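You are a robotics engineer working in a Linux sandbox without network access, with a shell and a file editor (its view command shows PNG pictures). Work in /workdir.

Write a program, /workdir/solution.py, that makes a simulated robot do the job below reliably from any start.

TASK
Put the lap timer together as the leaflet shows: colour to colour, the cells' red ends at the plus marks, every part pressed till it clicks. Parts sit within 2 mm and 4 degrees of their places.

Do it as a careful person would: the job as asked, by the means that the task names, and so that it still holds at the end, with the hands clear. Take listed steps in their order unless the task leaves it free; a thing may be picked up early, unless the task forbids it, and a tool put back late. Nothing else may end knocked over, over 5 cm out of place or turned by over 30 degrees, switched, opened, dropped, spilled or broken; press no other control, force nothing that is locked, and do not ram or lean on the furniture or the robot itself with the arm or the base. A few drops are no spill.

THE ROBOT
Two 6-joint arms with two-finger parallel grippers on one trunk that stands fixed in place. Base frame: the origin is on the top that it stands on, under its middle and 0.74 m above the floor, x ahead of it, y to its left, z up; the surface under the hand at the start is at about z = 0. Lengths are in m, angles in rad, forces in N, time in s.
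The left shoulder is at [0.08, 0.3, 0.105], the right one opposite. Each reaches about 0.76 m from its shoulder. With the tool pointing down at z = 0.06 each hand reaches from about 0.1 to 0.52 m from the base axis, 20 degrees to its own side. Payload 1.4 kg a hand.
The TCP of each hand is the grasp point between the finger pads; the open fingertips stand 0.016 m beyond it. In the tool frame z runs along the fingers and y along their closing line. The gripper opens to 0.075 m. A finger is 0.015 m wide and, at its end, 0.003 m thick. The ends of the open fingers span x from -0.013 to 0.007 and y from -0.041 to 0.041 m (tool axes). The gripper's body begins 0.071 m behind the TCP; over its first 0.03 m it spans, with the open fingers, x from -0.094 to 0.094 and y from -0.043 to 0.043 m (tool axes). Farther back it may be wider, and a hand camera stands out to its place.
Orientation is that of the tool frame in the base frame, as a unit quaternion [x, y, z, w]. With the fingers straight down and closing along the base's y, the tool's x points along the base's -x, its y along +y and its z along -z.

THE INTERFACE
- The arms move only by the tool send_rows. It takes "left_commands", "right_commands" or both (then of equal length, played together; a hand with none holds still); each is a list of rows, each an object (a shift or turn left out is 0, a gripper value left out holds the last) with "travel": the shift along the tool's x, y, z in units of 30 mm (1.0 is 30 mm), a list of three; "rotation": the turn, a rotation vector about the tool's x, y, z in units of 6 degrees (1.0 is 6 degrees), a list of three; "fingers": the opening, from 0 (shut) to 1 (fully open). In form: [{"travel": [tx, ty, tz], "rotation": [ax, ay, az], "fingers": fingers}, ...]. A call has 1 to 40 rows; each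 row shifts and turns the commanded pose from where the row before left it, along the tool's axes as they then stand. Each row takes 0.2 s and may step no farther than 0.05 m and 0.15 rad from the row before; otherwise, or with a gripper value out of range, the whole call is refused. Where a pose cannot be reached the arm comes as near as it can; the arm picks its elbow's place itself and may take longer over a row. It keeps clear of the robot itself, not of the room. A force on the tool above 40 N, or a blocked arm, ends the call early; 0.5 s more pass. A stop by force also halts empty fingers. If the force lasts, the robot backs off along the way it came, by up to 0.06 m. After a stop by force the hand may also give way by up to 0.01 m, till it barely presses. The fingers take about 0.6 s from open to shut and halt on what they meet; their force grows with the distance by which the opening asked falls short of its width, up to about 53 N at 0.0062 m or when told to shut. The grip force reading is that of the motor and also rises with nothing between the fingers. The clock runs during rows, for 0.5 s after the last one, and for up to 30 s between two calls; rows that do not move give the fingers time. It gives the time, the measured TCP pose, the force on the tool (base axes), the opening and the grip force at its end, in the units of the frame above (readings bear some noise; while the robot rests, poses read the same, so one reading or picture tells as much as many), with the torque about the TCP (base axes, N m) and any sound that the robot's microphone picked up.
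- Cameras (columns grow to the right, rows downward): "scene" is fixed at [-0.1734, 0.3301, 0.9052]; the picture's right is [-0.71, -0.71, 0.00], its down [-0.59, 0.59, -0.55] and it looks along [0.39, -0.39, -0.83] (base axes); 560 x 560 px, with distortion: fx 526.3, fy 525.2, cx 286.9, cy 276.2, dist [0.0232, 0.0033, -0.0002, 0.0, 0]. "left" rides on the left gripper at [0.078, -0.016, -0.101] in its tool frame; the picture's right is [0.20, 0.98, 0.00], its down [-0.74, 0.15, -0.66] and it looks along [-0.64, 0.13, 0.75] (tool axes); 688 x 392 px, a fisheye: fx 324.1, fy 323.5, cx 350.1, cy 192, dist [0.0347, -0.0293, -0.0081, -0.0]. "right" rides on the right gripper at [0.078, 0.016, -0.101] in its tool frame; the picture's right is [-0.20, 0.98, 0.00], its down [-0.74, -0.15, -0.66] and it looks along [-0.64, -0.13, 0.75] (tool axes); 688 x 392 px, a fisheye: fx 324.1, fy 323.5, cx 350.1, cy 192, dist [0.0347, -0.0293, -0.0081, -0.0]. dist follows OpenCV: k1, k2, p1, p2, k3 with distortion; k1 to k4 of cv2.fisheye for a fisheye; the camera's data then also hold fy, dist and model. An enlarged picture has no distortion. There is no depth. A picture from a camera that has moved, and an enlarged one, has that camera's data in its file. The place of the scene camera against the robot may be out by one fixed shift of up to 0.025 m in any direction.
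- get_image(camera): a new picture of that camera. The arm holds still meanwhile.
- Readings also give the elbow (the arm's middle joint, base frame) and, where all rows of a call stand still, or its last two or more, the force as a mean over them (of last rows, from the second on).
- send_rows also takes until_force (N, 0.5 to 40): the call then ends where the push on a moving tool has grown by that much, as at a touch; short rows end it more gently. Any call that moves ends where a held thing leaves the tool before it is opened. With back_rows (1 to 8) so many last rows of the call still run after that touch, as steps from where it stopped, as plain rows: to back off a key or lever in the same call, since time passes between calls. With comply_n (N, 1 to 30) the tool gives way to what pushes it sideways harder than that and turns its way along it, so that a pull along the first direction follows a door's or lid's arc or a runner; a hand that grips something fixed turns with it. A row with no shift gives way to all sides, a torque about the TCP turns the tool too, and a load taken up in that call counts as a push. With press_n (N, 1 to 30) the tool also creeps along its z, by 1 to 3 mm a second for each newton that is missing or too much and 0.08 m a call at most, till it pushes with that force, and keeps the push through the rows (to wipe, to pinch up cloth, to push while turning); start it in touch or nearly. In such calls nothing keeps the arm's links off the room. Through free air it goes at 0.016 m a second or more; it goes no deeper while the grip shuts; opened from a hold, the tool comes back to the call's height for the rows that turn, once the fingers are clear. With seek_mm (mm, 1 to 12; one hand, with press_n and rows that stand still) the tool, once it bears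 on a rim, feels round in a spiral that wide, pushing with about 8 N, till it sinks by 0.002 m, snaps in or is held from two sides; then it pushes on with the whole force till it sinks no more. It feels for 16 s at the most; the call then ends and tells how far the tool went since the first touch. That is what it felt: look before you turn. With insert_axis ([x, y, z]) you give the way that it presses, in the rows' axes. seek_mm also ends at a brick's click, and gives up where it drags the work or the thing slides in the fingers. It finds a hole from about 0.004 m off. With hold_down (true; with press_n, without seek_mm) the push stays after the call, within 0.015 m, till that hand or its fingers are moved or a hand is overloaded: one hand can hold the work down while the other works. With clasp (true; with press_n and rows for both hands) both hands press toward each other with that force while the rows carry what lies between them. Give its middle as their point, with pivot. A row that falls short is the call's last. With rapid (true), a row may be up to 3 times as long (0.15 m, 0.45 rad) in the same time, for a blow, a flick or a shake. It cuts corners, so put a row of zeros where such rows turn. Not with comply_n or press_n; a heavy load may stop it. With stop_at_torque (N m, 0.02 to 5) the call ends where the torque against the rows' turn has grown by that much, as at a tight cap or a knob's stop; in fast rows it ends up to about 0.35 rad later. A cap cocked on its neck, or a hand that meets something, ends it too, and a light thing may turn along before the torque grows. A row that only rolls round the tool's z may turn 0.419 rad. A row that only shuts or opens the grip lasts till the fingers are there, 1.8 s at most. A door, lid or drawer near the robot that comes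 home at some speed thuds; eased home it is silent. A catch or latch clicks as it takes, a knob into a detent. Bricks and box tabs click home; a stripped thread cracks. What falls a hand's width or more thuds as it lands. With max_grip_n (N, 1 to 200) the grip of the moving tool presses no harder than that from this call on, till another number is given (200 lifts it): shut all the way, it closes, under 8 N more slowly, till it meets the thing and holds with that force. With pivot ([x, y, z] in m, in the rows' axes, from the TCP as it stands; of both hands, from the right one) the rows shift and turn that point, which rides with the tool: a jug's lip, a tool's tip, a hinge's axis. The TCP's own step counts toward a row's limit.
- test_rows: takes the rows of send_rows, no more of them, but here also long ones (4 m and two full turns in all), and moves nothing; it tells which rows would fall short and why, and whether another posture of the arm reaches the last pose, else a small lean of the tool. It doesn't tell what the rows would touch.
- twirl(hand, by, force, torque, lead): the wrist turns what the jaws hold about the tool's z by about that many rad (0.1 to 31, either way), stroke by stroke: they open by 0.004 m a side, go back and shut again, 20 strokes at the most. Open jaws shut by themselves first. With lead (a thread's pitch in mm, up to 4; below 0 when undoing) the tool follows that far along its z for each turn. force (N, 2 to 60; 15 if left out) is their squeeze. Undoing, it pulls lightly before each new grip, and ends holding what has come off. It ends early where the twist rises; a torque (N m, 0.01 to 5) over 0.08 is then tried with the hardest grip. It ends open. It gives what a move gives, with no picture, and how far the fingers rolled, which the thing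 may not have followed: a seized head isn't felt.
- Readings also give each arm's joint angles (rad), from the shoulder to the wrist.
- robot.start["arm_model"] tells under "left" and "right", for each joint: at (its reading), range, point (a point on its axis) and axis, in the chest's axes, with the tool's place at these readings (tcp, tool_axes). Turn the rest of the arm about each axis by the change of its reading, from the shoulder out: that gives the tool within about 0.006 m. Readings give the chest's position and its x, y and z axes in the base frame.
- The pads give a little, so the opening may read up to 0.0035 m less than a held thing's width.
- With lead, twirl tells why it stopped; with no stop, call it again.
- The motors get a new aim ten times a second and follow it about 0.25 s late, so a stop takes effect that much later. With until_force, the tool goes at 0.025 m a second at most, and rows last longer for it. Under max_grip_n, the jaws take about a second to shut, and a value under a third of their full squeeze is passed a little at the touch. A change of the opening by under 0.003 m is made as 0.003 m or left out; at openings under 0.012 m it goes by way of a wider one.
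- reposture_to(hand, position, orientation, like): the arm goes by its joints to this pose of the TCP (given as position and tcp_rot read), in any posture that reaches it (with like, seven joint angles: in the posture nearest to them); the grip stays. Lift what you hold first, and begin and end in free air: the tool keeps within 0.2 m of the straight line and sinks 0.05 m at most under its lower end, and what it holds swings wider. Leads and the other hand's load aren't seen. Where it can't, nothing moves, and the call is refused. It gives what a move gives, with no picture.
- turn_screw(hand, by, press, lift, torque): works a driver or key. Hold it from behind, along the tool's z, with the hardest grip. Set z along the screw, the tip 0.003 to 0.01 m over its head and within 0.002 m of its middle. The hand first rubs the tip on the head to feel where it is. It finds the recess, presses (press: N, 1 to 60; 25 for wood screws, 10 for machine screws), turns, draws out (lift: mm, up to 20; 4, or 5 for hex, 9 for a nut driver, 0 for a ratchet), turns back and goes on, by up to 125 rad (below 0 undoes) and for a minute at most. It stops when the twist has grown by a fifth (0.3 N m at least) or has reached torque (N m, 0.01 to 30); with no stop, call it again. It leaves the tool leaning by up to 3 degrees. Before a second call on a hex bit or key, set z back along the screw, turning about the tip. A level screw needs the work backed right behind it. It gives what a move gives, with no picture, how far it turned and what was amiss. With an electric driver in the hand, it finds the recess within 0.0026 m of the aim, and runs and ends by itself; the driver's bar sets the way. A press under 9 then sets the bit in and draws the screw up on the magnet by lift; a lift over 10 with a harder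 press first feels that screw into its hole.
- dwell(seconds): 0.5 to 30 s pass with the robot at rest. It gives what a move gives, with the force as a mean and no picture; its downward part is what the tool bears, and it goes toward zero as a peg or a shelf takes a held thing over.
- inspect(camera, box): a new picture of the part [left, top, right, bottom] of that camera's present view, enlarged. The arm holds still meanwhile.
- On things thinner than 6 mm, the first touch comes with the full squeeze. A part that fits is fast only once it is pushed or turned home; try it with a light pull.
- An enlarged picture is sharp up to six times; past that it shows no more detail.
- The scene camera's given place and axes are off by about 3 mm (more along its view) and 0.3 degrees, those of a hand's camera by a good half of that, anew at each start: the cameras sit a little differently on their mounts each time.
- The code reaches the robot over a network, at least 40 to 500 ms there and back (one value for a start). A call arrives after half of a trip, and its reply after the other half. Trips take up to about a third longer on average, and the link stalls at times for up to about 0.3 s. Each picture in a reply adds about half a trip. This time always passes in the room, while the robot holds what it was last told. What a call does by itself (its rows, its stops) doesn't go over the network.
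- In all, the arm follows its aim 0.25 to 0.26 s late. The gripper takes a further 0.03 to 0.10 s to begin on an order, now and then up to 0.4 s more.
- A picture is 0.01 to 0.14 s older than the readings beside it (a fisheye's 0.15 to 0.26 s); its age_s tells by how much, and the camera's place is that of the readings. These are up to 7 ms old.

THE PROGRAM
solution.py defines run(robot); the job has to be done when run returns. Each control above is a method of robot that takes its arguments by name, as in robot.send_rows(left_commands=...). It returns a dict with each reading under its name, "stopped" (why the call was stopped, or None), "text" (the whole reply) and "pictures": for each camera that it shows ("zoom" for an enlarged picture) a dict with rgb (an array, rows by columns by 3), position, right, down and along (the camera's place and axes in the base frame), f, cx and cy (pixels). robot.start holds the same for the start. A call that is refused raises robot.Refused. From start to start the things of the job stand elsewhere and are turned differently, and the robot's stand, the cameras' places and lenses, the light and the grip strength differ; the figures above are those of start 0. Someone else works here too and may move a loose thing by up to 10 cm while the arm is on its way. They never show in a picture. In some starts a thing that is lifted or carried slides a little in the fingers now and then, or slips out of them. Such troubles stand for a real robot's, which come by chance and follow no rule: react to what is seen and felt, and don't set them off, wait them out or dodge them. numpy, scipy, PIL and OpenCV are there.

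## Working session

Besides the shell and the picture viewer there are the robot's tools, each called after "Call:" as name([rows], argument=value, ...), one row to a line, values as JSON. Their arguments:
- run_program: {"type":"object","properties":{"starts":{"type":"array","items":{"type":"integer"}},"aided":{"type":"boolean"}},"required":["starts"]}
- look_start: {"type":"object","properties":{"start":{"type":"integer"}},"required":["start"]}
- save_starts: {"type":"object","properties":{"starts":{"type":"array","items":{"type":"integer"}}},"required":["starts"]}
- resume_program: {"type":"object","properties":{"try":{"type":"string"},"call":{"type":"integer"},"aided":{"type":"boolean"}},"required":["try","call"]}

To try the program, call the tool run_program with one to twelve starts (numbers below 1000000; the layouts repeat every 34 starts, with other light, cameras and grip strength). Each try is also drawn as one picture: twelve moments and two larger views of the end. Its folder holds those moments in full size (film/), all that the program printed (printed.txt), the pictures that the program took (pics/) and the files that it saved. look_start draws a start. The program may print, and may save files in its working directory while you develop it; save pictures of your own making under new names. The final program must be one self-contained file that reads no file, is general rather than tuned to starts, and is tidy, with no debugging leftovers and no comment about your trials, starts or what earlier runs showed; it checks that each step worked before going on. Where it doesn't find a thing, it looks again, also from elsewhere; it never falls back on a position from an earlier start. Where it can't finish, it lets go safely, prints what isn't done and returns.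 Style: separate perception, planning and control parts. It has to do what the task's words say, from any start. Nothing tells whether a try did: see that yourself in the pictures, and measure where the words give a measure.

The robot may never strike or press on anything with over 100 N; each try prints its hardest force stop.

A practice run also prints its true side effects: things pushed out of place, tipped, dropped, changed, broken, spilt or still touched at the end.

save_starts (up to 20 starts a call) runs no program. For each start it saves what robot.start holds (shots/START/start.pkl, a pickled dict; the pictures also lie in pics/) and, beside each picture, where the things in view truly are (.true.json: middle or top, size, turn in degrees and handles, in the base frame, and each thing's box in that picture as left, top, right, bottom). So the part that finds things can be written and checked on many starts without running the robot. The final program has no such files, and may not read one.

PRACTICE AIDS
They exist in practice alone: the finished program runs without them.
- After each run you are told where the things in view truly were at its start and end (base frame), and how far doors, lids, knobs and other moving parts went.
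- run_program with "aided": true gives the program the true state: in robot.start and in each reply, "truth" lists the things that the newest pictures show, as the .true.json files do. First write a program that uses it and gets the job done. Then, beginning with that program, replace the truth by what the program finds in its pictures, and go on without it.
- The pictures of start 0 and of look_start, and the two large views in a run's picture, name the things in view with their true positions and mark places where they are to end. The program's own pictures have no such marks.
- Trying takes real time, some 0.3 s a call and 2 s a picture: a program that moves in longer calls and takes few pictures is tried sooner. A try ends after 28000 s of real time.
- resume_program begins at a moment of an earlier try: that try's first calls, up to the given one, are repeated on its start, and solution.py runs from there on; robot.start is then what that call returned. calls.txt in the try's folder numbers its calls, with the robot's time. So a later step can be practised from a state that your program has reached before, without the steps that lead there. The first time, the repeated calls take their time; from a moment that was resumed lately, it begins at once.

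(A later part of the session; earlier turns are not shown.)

```bash
cd /workdir && cat src/p_handling.py src/z_job.py
```

```text
# ======================================================================================
# Handling the parts
# ======================================================================================

class Blocked(Trouble):
    """No grip can take a part where it lies."""


class Handler:
    """Takes parts, sets them down, and seats them."""

    TOUCH, PRESSES = 6, (10, 16, 24)  # N
    LEAD = 0.012  # how far over its entry a part is lined up

    def __init__(self, worker, survey):
        self.worker, self.survey, self.bench = worker, survey, worker.bench
        self.clicks = 0  # how many had been heard when the last part was brought to its seat

    def spaces(self, *left_out):
        terrain = Terrain(self.bench.things(*left_out) + STANDS, self.bench.table)
        return [self.worker.space(side, terrain) for side in MIRROR]

    def route(self, part, aside=False, *left_out):
        return Route(self.spaces(part, *left_out), self.bench, part, None if aside else self.bench.base @ part.seat)

    def approach(self, moves, height, opening=None):
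        """Bring the hand over the first of these moves that it can get to."""
        worker, spaces, failed = self.worker, dict(zip(MIRROR, self.spaces())), []
        for move in moves:
            hover = spaces[move.side].clear_above(move.tool, height, move.width if opening is None else opening,
                                                  worker.load_probes(move.side))
            if hover is not None and len(failed) < 8 and not any(move.resembles(other) for other in failed):
                try:
                    worker.go(move.side, worker.arms[move.side].build.joints(hover), opening)
                    return move
                except NoWay:
                    failed.append(move)
        raise NoWay("the hand can't be brought there")

    def withdraw(self, side, height=HOVER):
        arm = self.worker.arms[side]
        arm.aim = arm.reading()
        arm.slide(raised(arm.tool(), height), speed=0.3)

    def recover(self):
        """After a trouble: note what has left the fingers, and get the hands up and clear."""
        for side, arm in self.worker.arms.items():
            load = self.worker.loads[side]
            if load:
                arm.aim = arm.reading()
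                arm.play([arm.aim] * 3)
            if load and arm.width() < load.width - 0.006:
                load.part.pose, self.worker.loads[side] = arm.tool() @ load.in_hand, None
                self.survey.lose(load.part)
            if not self.worker.space(side).is_clear(arm.tool(), round(arm.width(), 3), self.worker.load_probes(side)):
                self.withdraw(side, 0.03)

    def clear_round(self, part):
        """Move one of a part's neighbours out of the way, if may be one that alone keeps the fingers from it."""
        def distance(other):
            return length(carry(other.pose, other.kind.shape.middle) - part.pose[:3, 3]) - other.kind.shape.radius

        near = [other for other in self.bench.parts if other is not part and other.state == "loose"
                and other.pose is not None and distance(other) < 0.08]
        for other in sorted(near, key=lambda o: (not self.route(part, False, o).takings(part.pose), distance(o))):
            try:
                return self.deliver(self.take(other, aside=True), aside=True)
            except Blocked:
                continue
        raise Trouble(f"nothing round the {part.kind.name} can be moved")

    def take(self, part, aside=False):
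        """Grip a loose part, lift it and see how it sits in the fingers; tells which hand has it."""
        move = self.hover_over(part, aside)
        arm = self.worker.arms[move.side]
        print("   take", part.kind.name, move.side, "cost %.1f" % move.cost, "tool", move.tool[:3, 3], move.tool[2, :3], "w", round(move.width, 4), round(move.opening, 4))
        arm.slide(raised(move.tool, HOVER), move.opening)
        arm.close_in(over(move.tool, (0.04, 0.032, 0.026)))
        touched = arm.sink(0.026, self.TOUCH + 2)
        short = arm.tool()[2, 3] - move.tool[2, 3]
        sank = (difference(arm.tool(), move.tool) / np.repeat([MM, DEG], 3)).round(1)
        if short < 0.006:
            arm.fingers(0)
        print("   sank", touched, sank, "width", arm.width())
        if short >= 0.006 or not -0.005 < arm.width() - move.width < 0.003:
            arm.fingers(move.opening)
            self.withdraw(move.side)
            raise Trouble(f"the fingers did not get round the {part.kind.name}")
        in_hand = inverse(arm.tool()) @ move.pose
        in_hand[1, 3] -= carry(in_hand @ inverse(move.pose) @ move.tool, PINCH)[1]
        self.worker.loads[move.side], part.state = Load(part, in_hand, move.width), "held"
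        self.withdraw(move.side, 0.035)
        self.look_in_hand(move.side)
        return move.side

    def hover_over(self, part, aside):
        """Get a hand over a loose part, and a fresh look at it; the move that takes it from there."""
        move = side = None
        for _ in range(6):
            moves = self.route(part, aside).takings(part.pose, move)
            if moves and move and moves[0].resembles(move):
                return moves[0]
            if moves:
                move = self.approach(moves, HOVER, FULL_OPENING)
                side = move.side
            elif side is None:
                side = self.worker.face(part.pose[:3, 3], 0.1 + part.kind.shape.radius * 1.5)
            else:
                raise Blocked(f"no grip can take the {part.kind.name} where it lies")
            if not self.survey.examine(side, part):
                break
        raise Trouble(f"the {part.kind.name} is not where it was seen")

    def look_in_hand(self, side):
        """Find anew how the part sits in the fingers."""
        arm, load = self.worker.arms[side], self.worker.loads[side]
        kind, tool = load.part.kind, arm.tool()
        pose, pinch = tool @ load.in_hand, carry(tool, PINCH)
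        view = self.worker.view(side, carry(pose, kind.shape.middle), kind.shape.radius + 0.015)

        def sight(angle, slip):
            guess = spin_about(pinch, angle * DEG * tool[:3, 1]) @ shift(tool[:3, :3] @ slip) @ pose
            belief = stiffness((3, 2, 3), (1.5, 10, 1.5), tool[:3, :3], pinch - guess[:3, 3])
            return Sighting(view, kind, guess, [], belief, 0.004)

        best = max((sight(angle, 0 * X) for angle in (0, -12, 12)), key=lambda sighting: sighting.merit)
        if best.fit.quality < 0.55 or best.fill < 0.7:
            slips = itertools.product((0, -15, 15, -35, 35, -60, 60), 0.007 * np.array([0 * X, X, -X, Z, 2 * Z]))
            best = max(best, *(sight(*slip) for slip in slips), key=lambda sighting: sighting.merit)
        print("   in hand", round(best.merit), "q%.2f f%.2f" % (best.fit.quality, best.fill), (difference(inverse(tool) @ best.pose, load.in_hand) / np.repeat([MM, DEG], 3)).round(1))
        load.sure = best.fit.quality > 0.45 and best.fill > 0.55
        if load.sure:
            load.in_hand = inverse(tool) @ best.pose

    def deliver(self, side, aside=False):
        """Seat the held part if its grip allows that, else set it down for a better one."""
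        load = self.worker.loads[side]
        route, grip = self.route(load.part, aside), inverse(load.in_hand)
        seatings = route.seatings(side, grip, load.width) if load.sure and load.tries < 3 else []
        load.tries += 1
        try:
            timer = self.peek(seatings[0]) if seatings and load.part.kind is LID else None
            move = self.approach(seatings, load.part.kind.entry + self.LEAD)
        except NoWay:
            return self.set_down(self.approach(route.leavings(side, grip, load.width), 0.025))
        return self.seat(move, timer)

    def set_down(self, move):
        arm, load = self.worker.arms[move.side], self.worker.loads[move.side]
        print("   set down", move.side, "cost %.1f" % move.cost, "tool", move.tool[:3, 3], move.tool[2, :3], "up", move.pose[2, :3])
        lowest = carry(arm.tool() @ load.in_hand, load.part.kind.shape.points)[:, 2].min()
        arm.sink(lowest + 0.008, self.TOUCH)
        self.let_go(move.side, move.opening, move.pose, "loose")

    def let_go(self, side, opening, pose, state):
        arm, part = self.worker.arms[side], self.worker.loads[side].part
        arm.fingers(opening)
        self.worker.loads[side], part.pose, part.state = None, pose, state
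        self.withdraw(side)

    def sight_timer(self, side, point, radius):
        """The timer's pose as a hand's camera sees it round a point."""
        load = self.worker.loads[side]
        held = [(load.part.kind.shape, self.worker.arms[side].tool() @ load.in_hand)] if load else []
        timer = self.survey.sight_timer(self.worker.view(side, point, radius), held)
        if timer is None:
            raise Trouble("the timer can't be made out")
        return timer

    def peek(self, move):
        """With the lid held to one side, look at the base that it will hide; the timer's pose."""
        across = self.bench.base[:3, 1] * np.sign(self.bench.base[:3, 1] @ move.tool[:3, 1]) * MIRROR[move.side]
        self.approach([Move(move.side, shift(offset * across) @ move.tool, move.pose, move.width, move.opening, 0)
                       for offset in (-0.1, 0.12, -0.075)], 0.06)
        return self.sight_timer(move.side, self.bench.base[:3, 3], 0.13)

    def line_up(self, side, timer):
        """Bring the held part right over its seat; the tool's pose at which it will be seated."""
        arm, load = self.worker.arms[side], self.worker.loads[side]
        part, height = load.part, load.part.kind.entry + self.LEAD
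        self.look_in_hand(side)
        if not load.sure:
            raise Trouble(f"the {part.kind.name} can't be made out in the fingers")
        for _ in range(5):
            held = arm.tool() @ load.in_hand
            seat = (self.sight_timer(side, (self.bench.base @ part.seat)[:3, 3], 0.08) if timer is None else timer) @ part.seat
            if part.kind.round:
                seat = seat @ spins(2, heading((seat[:3, :3].T @ held[:3, :3])[:, 0]))
            goal, error = seat @ inverse(load.in_hand), difference(held, raised(seat, height))
            print("   off by", (error / np.repeat([MM, DEG], 3)).round(1))
            beside = length(error[:2]) > 0.003 or length(error[3:]) > 3 * DEG
            if not beside and error[2] < 0.01:
                return goal
            arm.close_in(over(goal, [height + (max(error[2], 0) if beside else 0)]))
        raise Trouble(f"the {part.kind.name} can't be lined up with its seat")

    def seat(self, move, timer):
        side = move.side
        arm, load = self.worker.arms[side], self.worker.loads[side]
        part, entry = load.part, load.part.kind.entry
        print("   seat", part.kind.name, side, "cost %.1f" % move.cost, "tool", move.tool[:3, 3], move.tool[2, :3], "w", round(move.width, 4), round(move.opening, 4))
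        goal, self.clicks = self.line_up(side, timer), self.worker.link.clicks

        def height():
            return 0 if self.clicked() else arm.tool()[2, 3] - goal[2, 3]

        if part.kind is CELL:
            arm.close_in(end_first(goal, goal @ load.in_hand))
        else:
            arm.close_in(over(goal, entry + np.array([0.009, 0.006, 0.004, 0.002])))
        print("   above", (difference(arm.tool(), goal) / np.repeat([MM, DEG], 3)).round(1))
        arm.sink(height() + 0.006, self.TOUCH)
        print("   touch", (difference(arm.tool(), goal) / np.repeat([MM, DEG], 3)).round(1), self.clicked())
        if height() > 0.003:
            self.worker.view(side, carry(goal @ load.in_hand, part.kind.shape.middle), part.kind.shape.radius + 0.02)
        if height() > 0.003 and part.kind is not CELL:
            arm.feel_for_hole()
            print("   seek", (difference(arm.tool(), goal) / np.repeat([MM, DEG], 3)).round(1), self.clicked())
        if height() > max(entry - 0.004, 0.004):
            raise Trouble(f"the {part.kind.name} did not go into its seat")
        self.push_home(arm, goal)
        self.let_go(side, move.opening, self.bench.base @ part.seat, "seated" if self.clicked() else "placed")

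    def clicked(self):
        return self.worker.link.clicks > self.clicks

    def push_home(self, arm, goal):
        for force in self.PRESSES:
            if not self.clicked():
                arm.sink(0.04, force)
                print("   press", force, (difference(arm.tool(), goal) / np.repeat([MM, DEG], 3)).round(1), self.clicked())

    def press(self, part):
        """Press a part that has not clicked with the shut fingertips, if it sits right on its seat."""
        point, seat = carry(part.pose, part.kind.button), part.pose
        side = self.worker.face(point, 0.1 + part.kind.shape.radius * 1.5)
        if not self.survey.examine(side, part):
            raise Trouble(f"the {part.kind.name} is not on its seat")
        error = difference(part.pose, seat)
        if length(error[:2]) > 0.005 or angle_between(part.pose[:3, 2], seat[:3, 2]) > 8 * DEG or (
                length(error[3:]) > 10 * DEG and not part.kind.round):
            part.state = "loose"
            raise Trouble(f"the {part.kind.name} sits askew")
        part.pose = seat
        tools = shift(point + 2 * MM * Z) @ spin(np.pi * X) @ spins(2, evenly(24)) @ shift(-FINGERTIP)
        costs = np.array([hold_costs(space, tools, np.zeros(len(tools)))[0] for space in self.spaces()])
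        move = self.approach([Move(list(MIRROR)[a], tools[t], seat, 0, 0, costs[a, t]) for a, t in cheapest(costs)],
                             0.03, 0.0)
        arm = self.worker.arms[move.side]
        goal = self.sight_timer(move.side, point, 0.08) @ inverse(self.bench.base) @ move.tool
        arm.close_in(over(goal, (0.022, 0.018, 0.015)))
        self.push_home(arm, goal)
        self.withdraw(move.side)
        if not self.clicked():
            raise Trouble(f"the {part.kind.name} does not click")
        part.state = "seated"


# ======================================================================================
# The job
# ======================================================================================

class Job:
    PATIENCE = 8  # troubles with one part

    def __init__(self, robot):
        self.bench = Bench()
        self.worker = Worker(robot, self.bench)
        self.survey = Survey(self.worker)
        self.handler = Handler(self.worker, self.survey)

    def next_part(self):
        """The part in hand, else one that has gone missing, else one of the first unfinished step."""
        urgent = [part for part in self.bench.parts if part.state in ("held", "placed")]
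        urgent += [part for part in self.bench.missing() if part.troubles < 4]
        for parts in [urgent[:1], *self.bench.steps]:
            waiting = [part for part in parts if part.state != "seated"]
            if waiting:
                return min(waiting, key=lambda part: part.troubles // 4)
        return None

    def advance(self, part):
        if part.state == "held":
            self.handler.deliver(next(side for side, load in self.worker.loads.items() if load))
        elif part.state == "placed":
            self.handler.press(part)
        elif part.pose is None:
            self.survey.search(part)
        else:
            try:
                self.handler.take(part)
            except Blocked:
                self.handler.clear_round(part)

    def assemble(self):
        while (part := self.next_part()) and part.troubles < self.PATIENCE:
            try:
                self.advance(part)
            except Trouble as trouble:
                print("Trouble:", trouble)
                part.troubles += 1
                with contextlib.suppress(Trouble):
                    self.handler.recover()


def run(robot):
    job = Job(robot)
    job.survey.begin()
    job.assemble()
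```

```bash
cd /workdir && cat src/a_geometry.py src/b_things.py
```

```text
import contextlib
import functools
import itertools

import cv2
import numpy as np
from scipy.optimize import least_squares
from scipy.spatial import ConvexHull
from scipy.spatial.transform import Rotation

cv2.setNumThreads(1)

MM = 1e-3
DEG = np.pi / 180
X, Y, Z = np.eye(3)


# ======================================================================================
# Geometry: poses are 4 x 4 matrices, lengths are in m unless a name or note says mm
# ======================================================================================

def turn(vector):
    return cv2.Rodrigues(np.asarray(vector, float))[0]


def turn_vector(rotation):
    return Rotation.from_matrix(rotation[:3, :3]).as_rotvec()


def pose_of(rotation=np.eye(3), position=(0, 0, 0)):
    pose = np.eye(4)
    pose[:3, :3], pose[:3, 3] = rotation, position
    return pose


def shift(vector):
    return pose_of(position=vector)


def spin(vector):
    return pose_of(turn(vector))


def spin_about(point, vector):
    return shift(point) @ spin(vector) @ shift(-point)


def flat_pose(x, y, angle):
    return pose_of(turn(angle * Z), (x, y, 0))


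def inverse(poses):
    result = np.zeros(np.shape(poses))
    result[..., :3, :3] = np.swapaxes(poses[..., :3, :3], -1, -2)
    result[..., :3, 3:] = -result[..., :3, :3] @ poses[..., :3, 3:]
    result[..., 3, 3] = 1
    return result


def carry(poses, points):
    """Points (one, or an array of them) as placed by a pose or by each of many poses."""
    points = np.asarray(points, float)
    origin = poses[..., :3, 3] if points.ndim == 1 else poses[..., None, :3, 3]
    return points @ np.swapaxes(poses[..., :3, :3], -1, -2) + origin


def spins(axis, angles):
    """Poses that turn by each of these angles about the x (0), y (1) or z (2) axis."""
    poses = np.zeros(np.shape(angles) + (4, 4)) + np.eye(4)
    i, j = (axis + 1) % 3, (axis + 2) % 3
    poses[..., i, i] = poses[..., j, j] = np.cos(angles)
    poses[..., j, i] = np.sin(angles)
    poses[..., i, j] = -poses[..., j, i]
    return poses


def raised(poses, height):
    return shift(height * Z) @ poses


def over(pose, heights):
    return np.array([raised(pose, height) for height in heights])


def evenly(count):
    return np.arange(count) * 2 * np.pi / count


def unit(vectors):
    vectors = np.asarray(vectors, float)
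    return vectors / np.maximum(np.linalg.norm(vectors, axis=-1, keepdims=True), 1e-12)


def length(vector):
    return float(np.linalg.norm(vector))


def nudged(pose, twist):
    """The pose shifted by twist[:3] and turned about its own origin by twist[3:] (outer axes)."""
    return pose_of(turn(twist[3:]) @ pose[:3, :3], pose[:3, 3] + twist[:3])


def difference(pose, reference):
    """The twist that takes the reference to the pose."""
    return np.r_[pose[:3, 3] - reference[:3, 3], turn_vector(pose[:3, :3] @ reference[:3, :3].T)]


def turn_between(a, b):
    """The least turn, as a vector, that takes direction a to direction b."""
    axis = np.cross(a, b)
    return unit(axis) * np.arctan2(length(axis), np.dot(a, b))


def angle_between(a, b):
    return length(turn_between(a, b))


def frame_from(z_axis, x_hint):
    z_axis = unit(z_axis)
    y_axis = unit(np.cross(z_axis, x_hint))
    return np.stack([np.cross(y_axis, z_axis), y_axis, z_axis], -1)


def between(start, end, share):
    return nudged(start, share * difference(end, start))


def gaps_to_segment(points, start, end):
    """Distances from points to a segment; all three may be arrays of matching shape."""
    span, offset = end - start, points - start
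    along = np.clip(np.sum(offset * span, -1) / np.maximum(np.sum(span * span, -1), 1e-12), 0, 1)
    return np.linalg.norm(offset - along[..., None] * span, axis=-1)


def heading(vector):
    return float(np.arctan2(vector[1], vector[0]))


def wrapped(angle):
    return (angle + np.pi) % (2 * np.pi) - np.pi


# name: hue and half its spread (degrees), least and most saturation, least and most brightness
COLOURS = {
    "red": (0, 13, 0.45, 2.0, 0.12, 2.0),
    "orange": (22, 9, 0.66, 2.0, 0.15, 2.0),
    "yellow": (51, 14, 0.56, 2.0, 0.12, 2.0),
    "green": (130, 28, 0.50, 2.0, 0.08, 2.0),
    "blue": (214, 18, 0.45, 2.0, 0.10, 2.0),
    "purple": (268, 22, 0.30, 2.0, 0.12, 2.0),
    "navy": (218, 25, 0.25, 2.0, 0.04, 2.0),
    "brass": (42, 14, 0.53, 2.0, 0.08, 2.0),
    "board": (135, 55, -1.0, 2.0, 0.06, 2.0),
    "black": (0, 999, -1.0, 2.0, -1.0, 0.36),
    "white": (0, 999, -1.0, 0.25, 0.25, 2.0),
    "grey": (0, 999, -1.0, 0.26, 0.12, 2.0),
    "wood": (33, 10, 0.26, 0.60, 0.15, 2.0),
    "steel": (0, 999, -1.0, 2.0, -1.0, 2.0),
    "any": (0, 999, -1.0, 2.0, -1.0, 2.0),
    "shaded red": (3, 15, 0.45, 2.0, 0.10, 2.0),
    "shaded yellow": (45, 18, 0.62, 2.0, 0.12, 2.0),
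    "shaded green": (118, 42, 0.46, 2.0, 0.06, 2.0),
    "shaded blue": (214, 24, -1.0, 2.0, 0.08, 2.0),
    "shaded purple": (272, 28, -1.0, 2.0, 0.10, 2.0),
    "shaded navy": (0, 999, -1.0, 0.40, -1.0, 0.52),
}
GLARING = {  # as above, for a face that mirrors a lamp
    "red": (2, 14, 0.2, 2.0, 0.7, 2.0),
    "yellow": (56, 9, 0.16, 2.0, 0.75, 2.0),
    "green": (125, 40, 0.16, 2.0, 0.6, 2.0),
    "blue": (208, 26, 0.2, 2.0, 0.6, 2.0),
    "purple": (275, 32, 0.16, 2.0, 0.65, 2.0),
}
COLOUR_INDEX = {name: i for i, name in enumerate(COLOURS)}
COLOUR_TABLE = np.array(list(COLOURS.values()), np.float32)
GLARE_TABLE = np.array([GLARING.get(name.split()[-1], limits) for name, limits in COLOURS.items()], np.float32)
GREY, STEEL, ANY = (COLOUR_INDEX[name] for name in ("grey", "steel", "any"))
SHADED = np.array([COLOUR_INDEX.get(f"shaded {name}", index) for name, index in COLOUR_INDEX.items()])


class Solid:
    """A convex piece of one colour. Its edges are sought in pictures only if it is `traced`."""

    def __init__(self, colour, points, traced=True, bevel=0.0, creases=False):
        self.colour, self.traced, self.bevel, self.creases = colour, traced, bevel * MM, creases
        self.points = np.asarray(points, float) * MM
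        self.profile = None
        hull = ConvexHull(self.points)
        self.planes = hull.equations[np.unique(hull.equations.round(6), axis=0, return_index=True)[1]]
        self.edges = []
        for face, neighbours in enumerate(hull.neighbors):
            for corner, other in enumerate(neighbours):
                normals = hull.equations[[face, other], :3]
                if face < other and normals[0] @ normals[1] < 0.999:
                    self.edges.append([*self.points[np.delete(hull.simplices[face], corner)], *normals])


def block(colour, xs, ys, zs, **options):
    """A box between these bounds (mm)."""
    return Solid(colour, list(itertools.product(xs, ys, zs)), **options)


def rod(colour, radii, zs, at=(0, 0), **options):
    """A cylinder or cone along z (mm)."""
    radii = np.broadcast_to(radii, 2)
    solid = Solid(colour, [(at[0] + 1.01 * r * np.cos(a), at[1] + 1.01 * r * np.sin(a), z)
                           for r, z in zip(radii, zs) for a in evenly(16)], **options)
    solid.profile, solid.edges = np.r_[at, radii, zs] * MM, []
    return solid


class Shape:
    """A rigid thing made of solids."""

    def __init__(self, solids):
        self.solids = solids
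        self.points = np.vstack([s.points for s in solids])
        self.middle = (self.points.min(0) + self.points.max(0)) / 2
        self.radius = float(np.linalg.norm(self.points - self.middle, axis=1).max())
        self.planes = np.vstack([s.planes for s in solids])
        self.starts = np.cumsum([0] + [len(s.planes) for s in solids[:-1]])
        self.plane_owner = np.repeat(np.arange(len(solids)), [len(s.planes) for s in solids])
        self.colours = np.array([COLOUR_INDEX[s.colour] for s in solids])
        owned = [(i, e) for i, s in enumerate(solids) if s.traced for e in s.edges]
        self.edge_owner = np.array([i for i, _ in owned], int)
        self.edges = np.array([e for _, e in owned]).reshape(-1, 4, 3)

    def cast(self, eye, rays):
        """Distance to the first solid along each ray from the eye, and which solid that is."""
        depth, which = np.full(len(rays), np.inf), np.full(len(rays), -1)
        offset = self.middle - eye
        near = np.linalg.norm(np.cross(unit(rays), offset), axis=1) < self.radius
        if near.any():
            slope = (self.planes[:, :3] @ rays[near].T).astype(np.float32)
            slope[slope == 0] = 1e-9
            t = -(self.planes[:, :3] @ eye + self.planes[:, 3]).astype(np.float32)[:, None] / slope
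            enter = np.maximum.reduceat(np.where(slope < 0, t, -np.inf), self.starts)
            leave = np.minimum.reduceat(np.where(slope > 0, t, np.inf), self.starts)
            enter[(enter >= leave) | (enter <= 0)] = np.inf
            depth[near], which[near] = enter.min(0), enter.argmin(0)
        return depth, np.where(np.isfinite(depth), which, -1)

    def tints(self, pose, eye, rays, depth, which):
        """The colours that rays meet. Faces that don't look up take their light from the table;
        steel is grey where it mirrors the room above, else of any colour."""
        spots = carry(inverse(pose), eye + rays * depth[:, None])
        heights = np.where(self.plane_owner == which[:, None], spots @ self.planes[:, :3].T + self.planes[:, 3], -1)
        normals = self.planes[heights.argmax(1), :3] @ pose[:3, :3].T
        rising = rays[:, 2] - 2 * np.sum(rays * normals, 1) * normals[:, 2]
        colours = self.colours[which]
        return np.where(colours == STEEL, np.where(rising > 0.15, GREY, ANY),
                        np.where(normals[:, 2] < 0.3, SHADED[colours], colours))

    def contour(self, eye, spacing):
        """Points on the edges that may show from the eye, their directions, owners and crease flags."""
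        found = []
        if len(self.edges):
            a, b, n1, n2 = self.edges.transpose(1, 0, 2)
            facing = (np.sum(n1 * (eye - a), 1) > 0).astype(int) + (np.sum(n2 * (eye - a), 1) > 0)
            wanted = np.array([s.creases for s in self.solids])[self.edge_owner]
            keep = (facing == 1) | ((facing == 2) & wanted)
            seen = np.linalg.norm(np.cross(b - a, unit(a - eye)), axis=1)
            counts = np.where(keep, np.round(seen / spacing), 0).astype(int)
            e = np.repeat(np.arange(len(a)), counts)
            along = (np.arange(len(e)) - (np.cumsum(counts) - counts)[e] + 1) / (counts[e] + 1)
            points, tangents = a[e] + along[:, None] * (b - a)[e], unit(b - a)[e]
            outward = (n1 + n2)[e]
            graze = unit(np.cross(tangents, points - eye))
            graze *= np.sign(np.sum(graze * outward, 1))[:, None]
            graze = np.where((facing[e] == 1)[:, None], graze, unit(outward))
            bevel = np.array([s.bevel for s in self.solids])[self.edge_owner[e], None]
            found.append((points + bevel * (graze - outward), tangents, self.edge_owner[e], facing[e] == 2))
        for index, solid in enumerate(self.solids):
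            if solid.traced and solid.profile is not None:
                points, tangents = rod_contour(solid, eye, spacing)
                found.append((points, tangents, np.full(len(points), index), np.zeros(len(points), bool)))
        return [np.concatenate(column) for column in zip(*found)]


def rod_contour(solid, eye, spacing):
    """The two flanks of a rod and the parts of its rims that border its outline."""
    x, y, r0, r1, z0, z1 = solid.profile
    local = eye - (x, y, 0)
    taper = (r1 - r0) / (z1 - z0)
    reach = r0 + taper * (local[2] - z0)
    points, tangents = [np.zeros((0, 3))], [np.zeros((0, 3))]
    if abs(reach) < length(local[:2]):
        for side in (-1, 1):
            a = heading(local) + side * np.arccos(reach / length(local[:2]))
            radial = np.array([np.cos(a), np.sin(a), 0])
            ends = np.array([r0 * radial + z0 * Z, r1 * radial + z1 * Z])
            count = int(round(length(np.cross(ends[1] - ends[0], unit(local))) / spacing))
            points.append(ends[0] + np.outer(np.arange(1, count + 1) / (count + 1), ends[1] - ends[0]))
            tangents.append(np.tile(unit(ends[1] - ends[0]), (count, 1)))
    for r, z, cap in ((r0, z0, -Z), (r1, z1, Z)):
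        a = evenly(max(8, int(2 * np.pi * r / spacing)))
        radial = np.column_stack([np.cos(a), np.sin(a), 0 * a])
        rim, tangent = r * radial + z * Z, np.cross(Z, radial)
        graze = unit(np.cross(tangent, rim - local))
        graze *= np.sign(np.sum(graze * (radial + cap), 1))[:, None]
        keep = (radial @ local > reach) != ((local[2] - z) * cap[2] > 0)
        if solid.creases:
            keep |= radial @ local > reach
        points.append((rim + solid.bevel * (graze - radial - cap))[keep])
        tangents.append(tangent[keep])
    return np.vstack(points) + (x, y, 0), np.vstack(tangents)


# ======================================================================================
# The things of the job (mm). The timer's axes: x along it from red to blue, y from the
# cells toward the receivers, z up. A part's own axes are the timer's when it is seated.
# ======================================================================================

SOCKET_X = {"red": -72, "yellow": -24, "green": 24, "blue": 72}
HOLDER_X = (-62, 62)
PLATE, FLOOR, RIM, LID_HEIGHT = 13.0, 16.0, 22.3, 30.0
FAR_ROW, NEAR_ROW, PIN_ROW, SHAFT_ROW = 34, -34, 42, -28


def timer_base():
    def mark(colour, x, half_x, half_y):
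        return block(colour, (x - half_x, x + half_x), (-54.2 - half_y, -54.2 + half_y), (FLOOR, FLOOR + 0.1))

    solids = [block("black", (-105, 105), (-66, 66), (3, PLATE), bevel=2),
              block("board", (-101.4, 101.4), (-62.4, 62.4), (PLATE, FLOOR)),
              block("white", (-17.4, 17.4), (NEAR_ROW - 21.4, NEAR_ROW + 21.4), (FLOOR, RIM))]
    for colour, x in SOCKET_X.items():
        solids.append(block(colour, (x - 14.4, x + 14.4), (FAR_ROW - 20.4, FAR_ROW + 20.4), (FLOOR, RIM)))
    for x in HOLDER_X:
        solids += [mark("red", x + 26, 5.2, 1.3), mark("red", x + 26, 1.3, 5.2), mark("white", x - 26, 5.2, 1.3),
                   block("black", (x - 36, x + 36), (NEAR_ROW - 9.6, NEAR_ROW + 9.6), (FLOOR, FLOOR + 1))]
        for end in (-1, 1):
            solids.append(block("black", (x + 33 * end, x + 36 * end), (NEAR_ROW - 12.2, NEAR_ROW + 12.2),
                                (FLOOR, 30.8)))
            solids += [block("black", (x + 22 * end, x + 33 * end), (NEAR_ROW + 9.6 * k, NEAR_ROW + 12.2 * k),
                             (FLOOR, 26.9)) for k in (-1, 1)]
    return Shape(solids)


def leaflet_stand():
    def sheet(colour, half_width, low, high, front, back, **options):
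        up, behind = np.array([0, 0.5, 0.866]), np.array([0, 0.866, -0.5])
        return Solid(colour, [(x, -96.5, 2) + s * up + t * behind for x in (-half_width, half_width)
                              for s in (low, high) for t in (front, back)], **options)

    return Shape([sheet("white", 210, 0, 304, 0, 3), sheet("any", 204, 6, 298, -0.1, 0, traced=False),
                  block("grey", (-210, 210), (-94, 96.5), (0, 2), traced=False)])


BASE, LEAFLET = timer_base(), leaflet_stand()
PEG_BLOCK = Shape([block("wood", (-105, 105), (-20, 20), (0, 8), creases=True),
                   *(rod("wood", 3, (8, 22), (x, 0)) for x in SOCKET_X.values())])
CELL_REST = Shape([block("wood", (-40, 40), (-46, 46), (0, 4), creases=True),
                   *(rod("wood", 3, (4, 8), spot) for spot in itertools.product((-28, 28), (-37, -15, 15, 37)))])

PINCH = np.array([2, 0, 10]) * MM  # the point of the tool that is brought to a part's grip point
FINGERTIP = np.array([2, 0, 16.3]) * MM


class Grip:
    """The tool's pose in a part's axes, the width that it spans, and whether it may seat the part."""

    def __init__(self, pose, width, seats):
        self.pose, self.width, self.seats = pose, width, seats


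def grips(closing, point, width, leans, seats=False, top=Z):
    """Grips across one axis; they come from the part's top, leaning about that axis by these degrees."""
    found = []
    for lean, flip in itertools.product(leans, (1, -1)):
        along = turn(lean * DEG * closing) @ -top
        rotation = frame_from(along, np.cross(flip * closing, along))
        found.append(Grip(pose_of(rotation, np.array(point) * MM - rotation @ PINCH), width * MM, seats))
    return found


class Kind:
    """A sort of part: its shape, tell-tale colours, ways to lie (its upward axis) and grips.

    It may be set down in the first `placings` ways, and let go up to `topple` degrees short of them.
    `entry` is how far above its seat it first meets the timer, `button` where it is pressed from above (mm)."""

    def __init__(self, name, solids, keys, ups, grips, entry, button, placings=1, topple=0, round=False):
        self.name, self.shape, self.keys, self.grips = name, Shape(solids), keys, grips
        self.entry, self.placings, self.topple, self.round = entry * MM, placings, topple, round
        self.button = np.array(button) * MM
        self.rests = [self.lying(unit(up)) for up in ups]

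    def lying(self, up):
        """The pose in which it rests on the table with this axis upward and its middle over the origin."""
        rotation = turn(turn_between(up, Z) if up[2] > -0.999 else np.pi * X)
        middle = rotation @ self.shape.middle
        return pose_of(rotation, (-middle[0], -middle[1], -(self.shape.points @ rotation[2]).min()))


ALL_ROUND, FROM_ABOVE, FROM_THE_SIDES = range(-170, 181, 10), range(-20, 21, 10), (-110, -90, -70, 70, 90, 110)


def receiver(colour):
    solids = [block(colour, (-11, 11), (-17, 17), (0, 22), bevel=1, creases=True),
              rod("brass", 3, (22, 42), (0, 8), bevel=2), rod("brass", 4, (22, 24), (0, 8), traced=False),
              block("any", (-7, 7), (-14, -1), (22, 22.1), traced=False)]
    return Kind(f"{colour} receiver", solids, [colour], [Z, X, -X, Y, -Y],
                grips(X, (0, 0, 17.5), 22, FROM_ABOVE, True) + grips(Y, (0, 0, 17.5), 34, FROM_ABOVE, True)
                + grips(Y, (0, 0, 11), 34, ALL_ROUND) + grips(X, (0, 0, 11), 22, ALL_ROUND)
                + grips(Z, (0, -9, 11), 22, FROM_THE_SIDES, top=Y),
                entry=RIM - FLOOR, button=(0, -5, 22), placings=3, topple=20)


def aerial(colour):
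    solids = [rod("black", 6.9, (0, 16), bevel=0.3), rod(colour, 6.9, (16, 22)), rod("black", (6.9, 4.8), (22, 29)),
              rod("black", 4.8, (29, 48)), rod(colour, (5.5, 9), (48, 51)), rod(colour, 9, (51, 66), bevel=2.5)]
    return Kind(f"{colour} aerial", solids, [colour], [X + 0.04 * Z, Z, -Z],
                grips(Y, (0, 0, 57), 18, range(0, 71, 5), True) + grips(Y, (0, 0, 57), 18, range(80, 181, 10))
                + grips(Y, (0, 0, 14), 14, range(70, 131, 10)) + grips(Y, (0, 0, 38), 9.6, range(70, 111, 20)),
                entry=14, button=(0, 0, 66), round=True)


def lid():
    top = LID_HEIGHT
    solids = [block("grey", (-105, 105), (-66, 66), (0, top), bevel=1, creases=True),
              block("black", (-31.6, 31.6), (-6.6, 6.6), (top, 47.8), bevel=2),
              rod("any", 4, (top, top + 0.15), (0, SHAFT_ROW))]
    for colour, x in SOCKET_X.items():
        solids += [rod(colour, 12.75, (top, top + 0.05), (x, PIN_ROW)), rod("grey", 8, (top, top + 0.1), (x, PIN_ROW)),
                   rod("any", 4, (top, top + 0.15), (x, PIN_ROW))]
    solids += [block("any", (x - 32, x + 32), (-58, -22), (top, top + 0.1), traced=False) for x in (-64, 64)]
    return Kind("lid", solids, [], [Z], grips(Y, (0, 0, 40), 13, range(-30, 31, 10), True), entry=20,
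                button=(0, 0, 47.8))


RECEIVERS = {colour: receiver(colour) for colour in SOCKET_X}
AERIALS = {colour: aerial(colour) for colour in SOCKET_X}
LID = lid()
CELL = Kind("cell", [rod("purple", 9.05, (-32.5, 21.2), bevel=0.8), rod("red", 9.05, (21.2, 32), bevel=0.8)],
            ["purple"], [X, Z, -Z],
            [grip for z in (0, -9, 9) for grip in grips(Y, (0, 0, z), 18, range(60, 121, 10), True)]
            + [grip for z in (-22, 22) for grip in grips(Y, (0, 0, z), 18, range(0, 181, 15))],
            entry=14, button=(-9, 0, 0), topple=20, round=True)
PROCESSOR = Kind("processor",
                 [block("steel", (-13.7, 13.7), (-17.7, 17.7), (2, 18.6), bevel=0.6, creases=True),
                  block("navy", (-14, 14), (-18, 18), (0, 2), bevel=0.2),
                  rod("steel", 3, (20.8, 40), (0, 6), traced=False), rod("black", 4.2, (18.6, 20.8), (0, 6))],
                 ["grey", "navy"], [Z, X, -X, Y, -Y],
                 grips(X, (0, 0, 16.5), 28, FROM_ABOVE, True) + grips(Y, (0, 0, 16.5), 36, FROM_ABOVE, True)
                 + grips(Y, (0, 0, 11), 36, ALL_ROUND) + grips(X, (0, 0, 11), 28, ALL_ROUND)
                 + grips(Z, (0, -11, 9.3), 18.6, FROM_THE_SIDES, top=Y),
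                 entry=RIM - FLOOR, button=(0, -7, 18.6), placings=3, topple=20)
KNOB = Kind("knob", [rod("orange", 11, (0, 15.8), bevel=1.2, creases=True),
                     rod("black", 3.4, (-0.1, 0), traced=False)],
            ["orange"], [Z, X, -Z], grips(Y, (0, 0, 10), 22, range(0, 31, 10), True)
            + grips(Y, (0, 0, 8), 22, range(40, 181, 10)),
            entry=12, button=(0, 0, 15.8), placings=2, topple=20, round=True)
SMALL_KINDS = [CELL, KNOB, *RECEIVERS.values(), *AERIALS.values(), PROCESSOR]
GROUNDS = [PEG_BLOCK, CELL_REST, BASE, LID.shape]  # what a small part may lie on


class Part:
    """One part of the timer: its seat in the timer's axes, and what is known of its whereabouts."""

    def __init__(self, kind, x, y, z, rotation=np.eye(3)):
        self.kind, self.seat = kind, pose_of(rotation, np.array([x, y, z]) * MM)
        self.pose = None
        self.state = "loose"  # then "held", "placed" (on its seat but not yet home) and "seated"
        self.troubles = 0


def leaflet_steps():
    """The leaflet's steps in their order; each is a list of parts."""
    deck = PLATE + LID_HEIGHT + 1
    return [[Part(RECEIVERS[colour], x, FAR_ROW, FLOOR) for colour, x in SOCKET_X.items()],
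            [Part(CELL, x, NEAR_ROW, FLOOR + 10, turn(Y * np.pi / 2)) for x in HOLDER_X],
            [Part(PROCESSOR, 0, NEAR_ROW, FLOOR)],
            [Part(LID, 0, 0, PLATE)],
            [Part(AERIALS[colour], x, PIN_ROW, deck) for colour, x in SOCKET_X.items()],
            [Part(KNOB, 0, SHAFT_ROW, deck)]]
```

```bash
cd /workdir && cat src/k_control.py src/m_worker.py src/n_survey.py
```

```text
# ======================================================================================
# Control
# ======================================================================================

class Trouble(Exception):
    """A step did not go as planned."""


class NoWay(Trouble):
    """No way was found for a move, so it was not begun."""


class Link:
    """The robot's controls, with its latest readings and the number of clicks heard so far."""

    def __init__(self, robot):
        self.robot, self.readings, self.clicks = robot, robot.start, 0

    def call(self, control, **arguments):
        try:
            reply = getattr(self.robot, control)(**arguments)
        except self.robot.Refused as refusal:
            raise Trouble(f"{control} was refused: {refusal}") from refusal
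        if "left_position" in reply:
            self.readings = reply
        self.clicks += sum(line.startswith("heard") and ("snap" in line or "click" in line) for line in reply["text"].splitlines())
        return reply


class Arm:
    """One arm. Tool poses and joint angles are the true ones; `aim` is the commanded pose, as it would read."""

    ROW_SHIFT, ROW_TURN = 0.04, 0.125

    def __init__(self, link, rig, side):
        self.link, self.rig, self.side = link, rig, side
        self.aim, self.opening = self.reading(), FULL_OPENING

    @property
    def build(self):
        return self.rig.builds[self.side]

    def reading(self):
        return tool_reading(self.link.readings, self.side)

    def tool(self):
        return self.build.true_pose(self.reading())

    def joints(self):
        return self.build.joints(self.tool())

    def width(self):
        return self.link.readings[f"{self.side}_gripper_width"]

    def force(self):
        readings = self.link.readings
        return np.array(readings.get(f"{self.side}_mean force", readings[f"{self.side}_ft_force"]))

    def commands(self, aims, opening=None):
        poses = np.concatenate([[self.aim], aims])
        fingers = {} if opening is None else {"fingers": float(np.clip(opening / FULL_OPENING, 0, 1))}
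        return {f"{self.side}_commands": [{"travel": (step[:3, 3] / 0.03).tolist(),
                                           "rotation": (turn_vector(step) / (6 * DEG)).tolist(), **fingers}
                                          for step in inverse(poses[:-1]) @ poses[1:]]}

    def play(self, aims, opening=None, **options):
        """Command these poses, one a row. Tells why the arm stopped short of the last, or None."""
        if not np.isfinite(aims).all():
            raise Trouble("a pose is out of reach")
        for batch in np.array_split(aims, 1 + (len(aims) - 1) // 40):
            reply = self.link.call("send_rows", **self.commands(batch, opening), **options)
            self.opening = self.opening if opening is None else opening
            self.aim = self.reading() if reply["stopped"] else batch[-1]
            if reply["stopped"]:
                return reply["stopped"]
        return None

    def paced(self, joints, speed):
        """Row by row poses along a list of postures, starting and ending gently."""
        poses = self.build.tool(joints)
        shifts = np.linalg.norm(np.diff(poses[:, :3, 3], axis=0), axis=1)
        turns = Rotation.from_matrix((inverse(poses[:-1]) @ poses[1:])[:, :3, :3]).magnitude()
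        effort = np.r_[0, np.cumsum(np.maximum(shifts / self.ROW_SHIFT, turns / self.ROW_TURN) + 1e-9)] / speed
        rows = np.arange(int(effort[-1]) + 4)
        steps = np.minimum(1, np.minimum(rows + 1, rows[::-1] + 0.6) / 3)
        marks = np.r_[np.cumsum(steps) / steps.sum(), 1] * effort[-1]
        return self.build.reading(self.build.tool(np.column_stack([np.interp(marks, effort, q) for q in joints.T])))

    def relax(self):
        """Take the present pose as the commanded one, unless the two are far apart."""
        if length(difference(self.aim, self.reading())[:3]) < 4 * MM:
            self.aim = self.reading()

    def can_follow(self, joints):
        self.relax()
        sample = joints[np.unique(np.linspace(0, len(joints) - 1, 40).round().astype(int))]
        reply = self.link.call("test_rows", **self.commands(self.build.reading(self.build.tool(sample))))
        return "fall short" not in reply["text"]

    def follow(self, joints, opening=None, speed=1.0):
        self.relax()
        stopped = self.play(self.paced(joints, speed), opening)
        if stopped:
            raise Trouble(f"the {self.side} arm was stopped: {stopped}")

    def line_to(self, goal):
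        start = self.build.true_pose(self.aim)
        return self.build.joints(np.array([between(start, goal, share) for share in np.linspace(0, 1, 12)]))

    def slide(self, goal, opening=None, speed=0.5):
        """Go straight to a pose."""
        stopped = self.play(self.paced(self.line_to(goal), speed), opening)
        if stopped:
            raise Trouble(f"the {self.side} arm was stopped: {stopped}")

    def close_in(self, poses):
        """Go through these near poses one by one, each time allowing for how the arm trails."""
        for pose in poses:
            trail = difference(self.aim, self.reading())
            if length(trail[:3]) > 0.015 or length(trail[3:]) > 0.1:
                raise Trouble(f"the {self.side} arm does not follow")
            aim = nudged(self.build.reading(pose), trail)
            if not np.isfinite(aim).all():
                raise Trouble("a pose is out of reach")
            step = difference(aim, self.aim)
            rows = 2 + int(max(length(step[:3]) / 0.008, length(step[3:]) / 0.04))
            stopped = self.play(np.array([between(self.aim, aim, share) for share in np.linspace(0, 1, rows + 1)[1:]]))
            if stopped:
                raise Trouble(f"the {self.side} arm was stopped: {stopped}")

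    def sink(self, depth, force):
        """Go straight down by this much, or until the push has grown by the force; True if it has."""
        tool = self.build.true_pose(self.aim)
        aims = self.build.reading(over(tool, -spaced(0, depth, 4 * MM)[1:]))
        return self.play(aims, until_force=force) is not None

    def feel_for_hole(self):
        """Bearing on a rim, feel round for the way down."""
        self.play([self.aim] * 2, press_n=12, seek_mm=4, insert_axis=(-self.tool()[2, :3]).tolist())
        self.aim = self.reading()

    def fingers(self, opening, **options):
        self.play([self.aim], opening, **options)


# ======================================================================================
# Moving about and looking
# ======================================================================================

def lens_box(picture, local):
    """The box in a camera's own picture that holds points given in the camera's axes."""
    radius = np.maximum(np.hypot(local[:, 0], local[:, 1]), 1e-9)
    angle = np.minimum(np.arctan2(radius, local[:, 2]), 1.2)
    reach = picture["f"] * (angle if picture["model"] == "fisheye" else np.tan(angle))
    pixels = local[:, :2] * (reach / radius)[:, None] + (picture["cx"], picture["cy"])
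    size = np.array(picture["rgb"].shape[1::-1])
    middle = np.clip((pixels.min(0) + pixels.max(0)) / 2, 20, size - 20)
    half = np.maximum(np.ptp(pixels, axis=0) / 2, size[0] / 12)
    return np.r_[np.maximum(middle - half, 0), np.minimum(middle + half, size)].astype(int).tolist()


class Load:
    """A part in a hand: its pose in the tool's axes, and the width by which it is held."""

    def __init__(self, part, in_hand, width):
        self.part, self.in_hand, self.width = part, in_hand, width
        self.sure, self.tries = True, 0  # whether it was made out at the last look; how often it was to be seated


class Worker:
    """Both arms and all cameras. One arm works at a time, while the other rests."""

    def __init__(self, robot, bench):
        self.link, self.rig, self.bench = Link(robot), Rig(robot.start), bench
        self.arms = {side: Arm(self.link, self.rig, side) for side in MIRROR}
        self.lenses = robot.start["pictures"]
        self.tints = {name: [] for name in self.lenses}
        self.loads = dict.fromkeys(MIRROR)

    def space(self, side, terrain=None):
        """The room that an arm has while the other one rests."""
        other = self.arms["left" if side == "right" else "right"]
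        terrain = terrain or Terrain(self.bench.things() + STANDS, self.bench.table)
        bars = [(start, end, radius + 0.015) for start, end, radius in arm_bars(other.build, RESTING)]
        return Space(self.arms[side].build, terrain, POST + bars)

    def load_probes(self, side):
        load = self.loads[side]
        return load and carry(load.in_hand, shape_probes(load.part.kind.shape))

    def rest(self, sides=MIRROR):
        for side in sides:
            if np.abs(self.arms[side].joints() - RESTING).max() > 0.15:
                self.travel(side, RESTING)

    def go(self, side, joints, opening=None):
        """Bring an arm to a posture by a free way."""
        self.rest(set(MIRROR) - {side})
        self.travel(side, joints, opening)

    def travel(self, side, joints, opening=None):
        arm, load = self.arms[side], self.loads[side]
        width = load.width if load else round(max(arm.opening, opening or 0), 3)
        for path in itertools.islice(self.space(side).paths(arm.joints(), joints, width, self.load_probes(side)), 6):
            if arm.can_follow(path):
                return arm.follow(path, opening, 0.7 if load else 1.0)
        raise NoWay(f"no free way for the {side} arm")

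    def view(self, name, middle, radius):
        """An enlarged picture of a ball of this radius."""
        lens = self.lenses[name]
        camera = (self.rig.camera(name, camera_pose(lens)) if name == "scene"
                  else self.arms[name].tool() @ self.rig.mounts[name])
        centre = carry(inverse(camera), middle)
        ring = spins(2, evenly(8))[:, :3, 0] @ frame_from(centre, X + 0.1 * Y).T
        picture = self.link.call("inspect", camera=name, box=lens_box(lens, centre + radius * ring))["pictures"]["zoom"]
        return View(picture, self.rig.camera(name, camera_pose(picture)), self.tints[name], self.own_parts(name))

    def own_parts(self, name):
        """The robot's parts, as they stand in a camera's way."""
        bars, things = list(POST), list(STANDS)
        for side, arm in self.arms.items():
            bars += arm_bars(arm.build, arm.joints())[:2 if side == name else None]
            if side == name:
                load = self.loads[side]
                things.append((gripper_shape(load.width if load else round(arm.width(), 3)), arm.tool()))
        return things + [bar(*entry) for entry in bars]

    def vantages(self, side, target, distance):
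        space = self.space(side)
        screens = [bar(*entry) for entry in zip(*space.bars)] + list(self.bench.fixtures.items())
        return space.viewpoints(self.rig.mounts[side], target, distance, screens)

    def face(self, target, distance, sides=MIRROR, shun=()):
        """Bring a hand's camera over a point, if may be along another line of sight than those to shun."""
        options = []
        for side in sides:
            joints, sights, costs = self.vantages(side, target, distance)
            costs = costs + 0.15 * np.abs(joints - self.arms[side].joints()).sum(1)
            for sight in shun:
                costs += 3 * np.exp((sights @ sight - 1) / 0.1)
            options += [(costs[i], side, joints[i]) for i in np.argsort(costs)[:40:8]]
        for _, side, joints in sorted(options, key=lambda option: option[0]):
            try:
                self.go(side, joints, FULL_OPENING)
                return side
            except NoWay:
                continue
        raise NoWay("no camera can be brought there")

    def sight_base(self, name):
        """Look at the base and learn from it where the camera truly is; False if it isn't made out."""
        base, fresh = self.bench.base, self.rig.sighted(name) < 2
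        view = self.view(name, base[:3, 3], 0.17 if fresh else 0.14)
        guesses = slide_onto(view, BASE, base, (0.15 if fresh else 0.05) * view.f)
        fit = max((Fit([view], BASE, guess, stiffness(30, 8), reach=24, count=700) for guess in guesses),
                  key=lambda fit: fit.quality)
        if fit.quality < 0.55 or fit.count < 150:
            return False
        self.rig.learn(name, view, fit)
        self.bench.base = self.rig.base
        return True

    def calibrate(self, side):
        """Look at the base from postures that differ as much as may be."""
        taken = []
        while self.rig.sighted(side) < 6:
            joints, _, costs = self.vantages(side, self.bench.base[:3, 3], 0.27 if len(taken) < 2 else 0.2)
            if len(taken) > 14 or not len(joints):
                raise Trouble(f"the {side} camera can't make out the base")
            if taken:
                distances = np.linalg.norm((joints[:, None] - taken) * [2, 1.5, 1.5, 1, 1, 0.7], axis=2)
                costs = costs - 1.5 * np.minimum(distances.min(1), 1.6)
            taken.append(joints[np.argmin(costs)])
            try:
                self.go(side, taken[-1], FULL_OPENING)
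            except NoWay:
                continue
            self.sight_base(side)


class Survey:
    """Finds the things on the table, and keeps the bench's record of them up to date."""

    MIDDLE = np.array([0.3, 0, 0])

    def __init__(self, worker):
        self.worker, self.bench = worker, worker.bench
        self.grounds = [PEG_BLOCK, CELL_REST]

    def begin(self):
        worker, bench, ridges = self.worker, self.bench, RidgeMap()
        worker.rest()
        name = self.find_base()
        for side in sorted(MIRROR, key=lambda side: side != name):
            worker.calibrate(side)
        self.find_leaflet()
        for count, view in enumerate(self.sweep(), 1):
            bench.measure_table(view)
            ridges.add(view, bench.things(PEG_BLOCK, CELL_REST))
            if not bench.missing() and count >= 6 or count >= 24:
                poses = {shape: ridges.find(shape) for shape in (PEG_BLOCK, CELL_REST)}
                bench.fixtures.update({shape: pose for shape, pose in poses.items() if pose is not None})
                if count >= 16 or all(pose is not None for pose in poses.values()):
                    break
        self.grounds = GROUNDS
        for part in bench.parts:
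            if part.pose is not None:
                self.note(part, part.pose, part.pose[:3, 3] + Z)

    def overviews(self, point, radius):
        """Wide pictures of the surroundings of a point, by the hands' cameras from several sides."""
        sights = []
        for side in [*MIRROR] * 3:
            try:
                self.worker.face(point, 0.38, [side], sights)
            except NoWay:
                continue
            view = self.worker.view(side, point, radius)
            sights.append(unit(point - view.eye))
            yield side, view

    def find_base(self):
        first = [("scene", self.worker.view("scene", self.MIDDLE, 0.36))]
        for name, view in itertools.chain(first, self.overviews(self.MIDDLE, 0.36)):
            fit = find_marked(view, BASE, [])
            if fit:
                self.bench.base = flat_pose(*fit.pose[:2, 3], heading(fit.pose[:3, 0]))
                return name
        raise Trouble("the timer's base is nowhere to be seen")

    def find_leaflet(self):
        views = []
        for _, view in self.overviews(self.MIDDLE + 0.12 * X, 0.75):
            views.append(view)
            pose = find_leaflet(views, self.bench.things()) if len(views) > 1 else None
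            if pose is not None:
                self.bench.fixtures[LEAFLET] = pose
                break
        for view in views:
            self.bench.measure_table(view)

    def sweep(self):
        """Look the table over with the hands' cameras, the most doubtful places first; yields each view."""
        tried, sights = [], []
        while len(tried) < 40:
            point = self.bench.most_doubtful(tried)
            shun = [sight for sight, other in zip(sights, tried) if length(other - point) < 0.1]
            tried.append(point)
            sights.append(0 * Z)
            try:
                view = self.worker.view(self.worker.face(point, 0.3, shun=shun), point, 0.18)
            except NoWay:
                continue
            sights[-1] = unit(point - view.eye)
            self.take_in(view)
            yield view

    def search(self, part):
        if not any(part.pose is not None for _ in self.sweep()):
            raise Trouble(f"the {part.kind.name} is nowhere to be seen")

    def take_in(self, view, *known):
        """Bring the record of the loose parts, but for those named, up to date with a view."""
        bench = self.bench
        bench.note_seen(view)
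        for part in bench.parts:
            if part.state == "loose" and part.pose is not None and part not in known:
                self.check(view, part)
        for part in bench.missing():
            fit = part.kind is LID and find_marked(view, LID.shape, bench.things())
            if fit:
                part.pose = fit.pose
        sightings, riddles = find_parts(view, [part.kind for part in bench.missing()], bench.things(), self.grounds,
                                        lambda point: bench.on_table(point, -0.02))
        for sighting in sightings:
            part = next((part for part in bench.missing() if part.kind is sighting.kind), None)
            if part:
                self.note(part, sighting.pose, view.eye)
        for point in riddles:
            bench.suspect(point, 0.03, 5)

    def note(self, part, pose, eye):
        part.pose = settled(part.kind.shape, pose, eye, self.bench.things(part))

    def check(self, view, part):
        """Fit a part anew if the view shows its place, and give it up as missing if it is plainly not there."""
        others = self.bench.things(part)
        if agreement(view, part.kind.shape, part.pose, others)[2] > 0.6:
            sighting = Sighting(view, part.kind, part.pose, others)
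            if sighting.good:
                self.note(part, sighting.pose, view.eye)
            elif sighting.share > 0.85 and sighting.fill < 0.45:
                self.lose(part)

    def lose(self, part):
        self.bench.suspect(part.pose[:3, 3], 0.1, 5)
        self.bench.suspect(part.pose[:3, 3], 0.3, 0.5)
        part.pose, part.state = None, "loose"

    def examine(self, side, part):
        """A close look at a part that isn't held, and at its surroundings; False if it isn't there."""
        shape, others = part.kind.shape, self.bench.things(part)
        middle = carry(part.pose, shape.middle)
        view = self.worker.view(side, middle, shape.radius + 0.04)
        sightings = [Sighting(view, part.kind, guess, others)
                     for guess in slide_onto(view, shape, part.pose, 0.012 * view.scale(middle), others, 1)]
        if part.kind is not LID:
            sightings += recognise(view, [part.kind], view.project(middle), others)
        best = best_of(sightings)
        print("   examine", part.kind.name, [round(s.merit) for s in sightings], "q%.2f f%.2f" % (max(s.fit.quality for s in sightings), max(s.fill for s in sightings)), best and (difference(best.pose, part.pose) / np.repeat([MM, DEG], 3)).round(1))
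        if best:
            self.note(part, best.pose, view.eye)
            self.take_in(view, part)
        else:
            self.lose(part)
            self.take_in(self.worker.view(side, middle, 0.17))
        return best is not None

    def sight_timer(self, view, in_front=()):
        """The timer's pose in a view, by the lid once that is on and else by the base; None if it isn't made out."""
        bench = self.bench
        lid = next(part for part in bench.parts if part.kind is LID)
        shape, offset = (LID.shape, lid.seat) if lid.state in ("placed", "seated") else (BASE, np.eye(4))
        others = bench.things(BASE, *[lid] * (shape is not BASE)) + list(in_front)
        fit = Fit([view], shape, bench.base @ offset, stiffness((8, 8, 4), (1, 1, 3)), 24, others=others, count=1200)
        print("   timer", round(fit.quality, 2), fit.count, (difference(fit.pose, bench.base @ offset) / np.repeat([MM, DEG], 3)).round(1), fit.count and (np.sqrt(np.diag(fit.covariance)) / np.repeat([MM, DEG], 3)).round(2))
        return fit.pose @ inverse(offset) if fit.quality > 0.4 and fit.count > 60 else None
```

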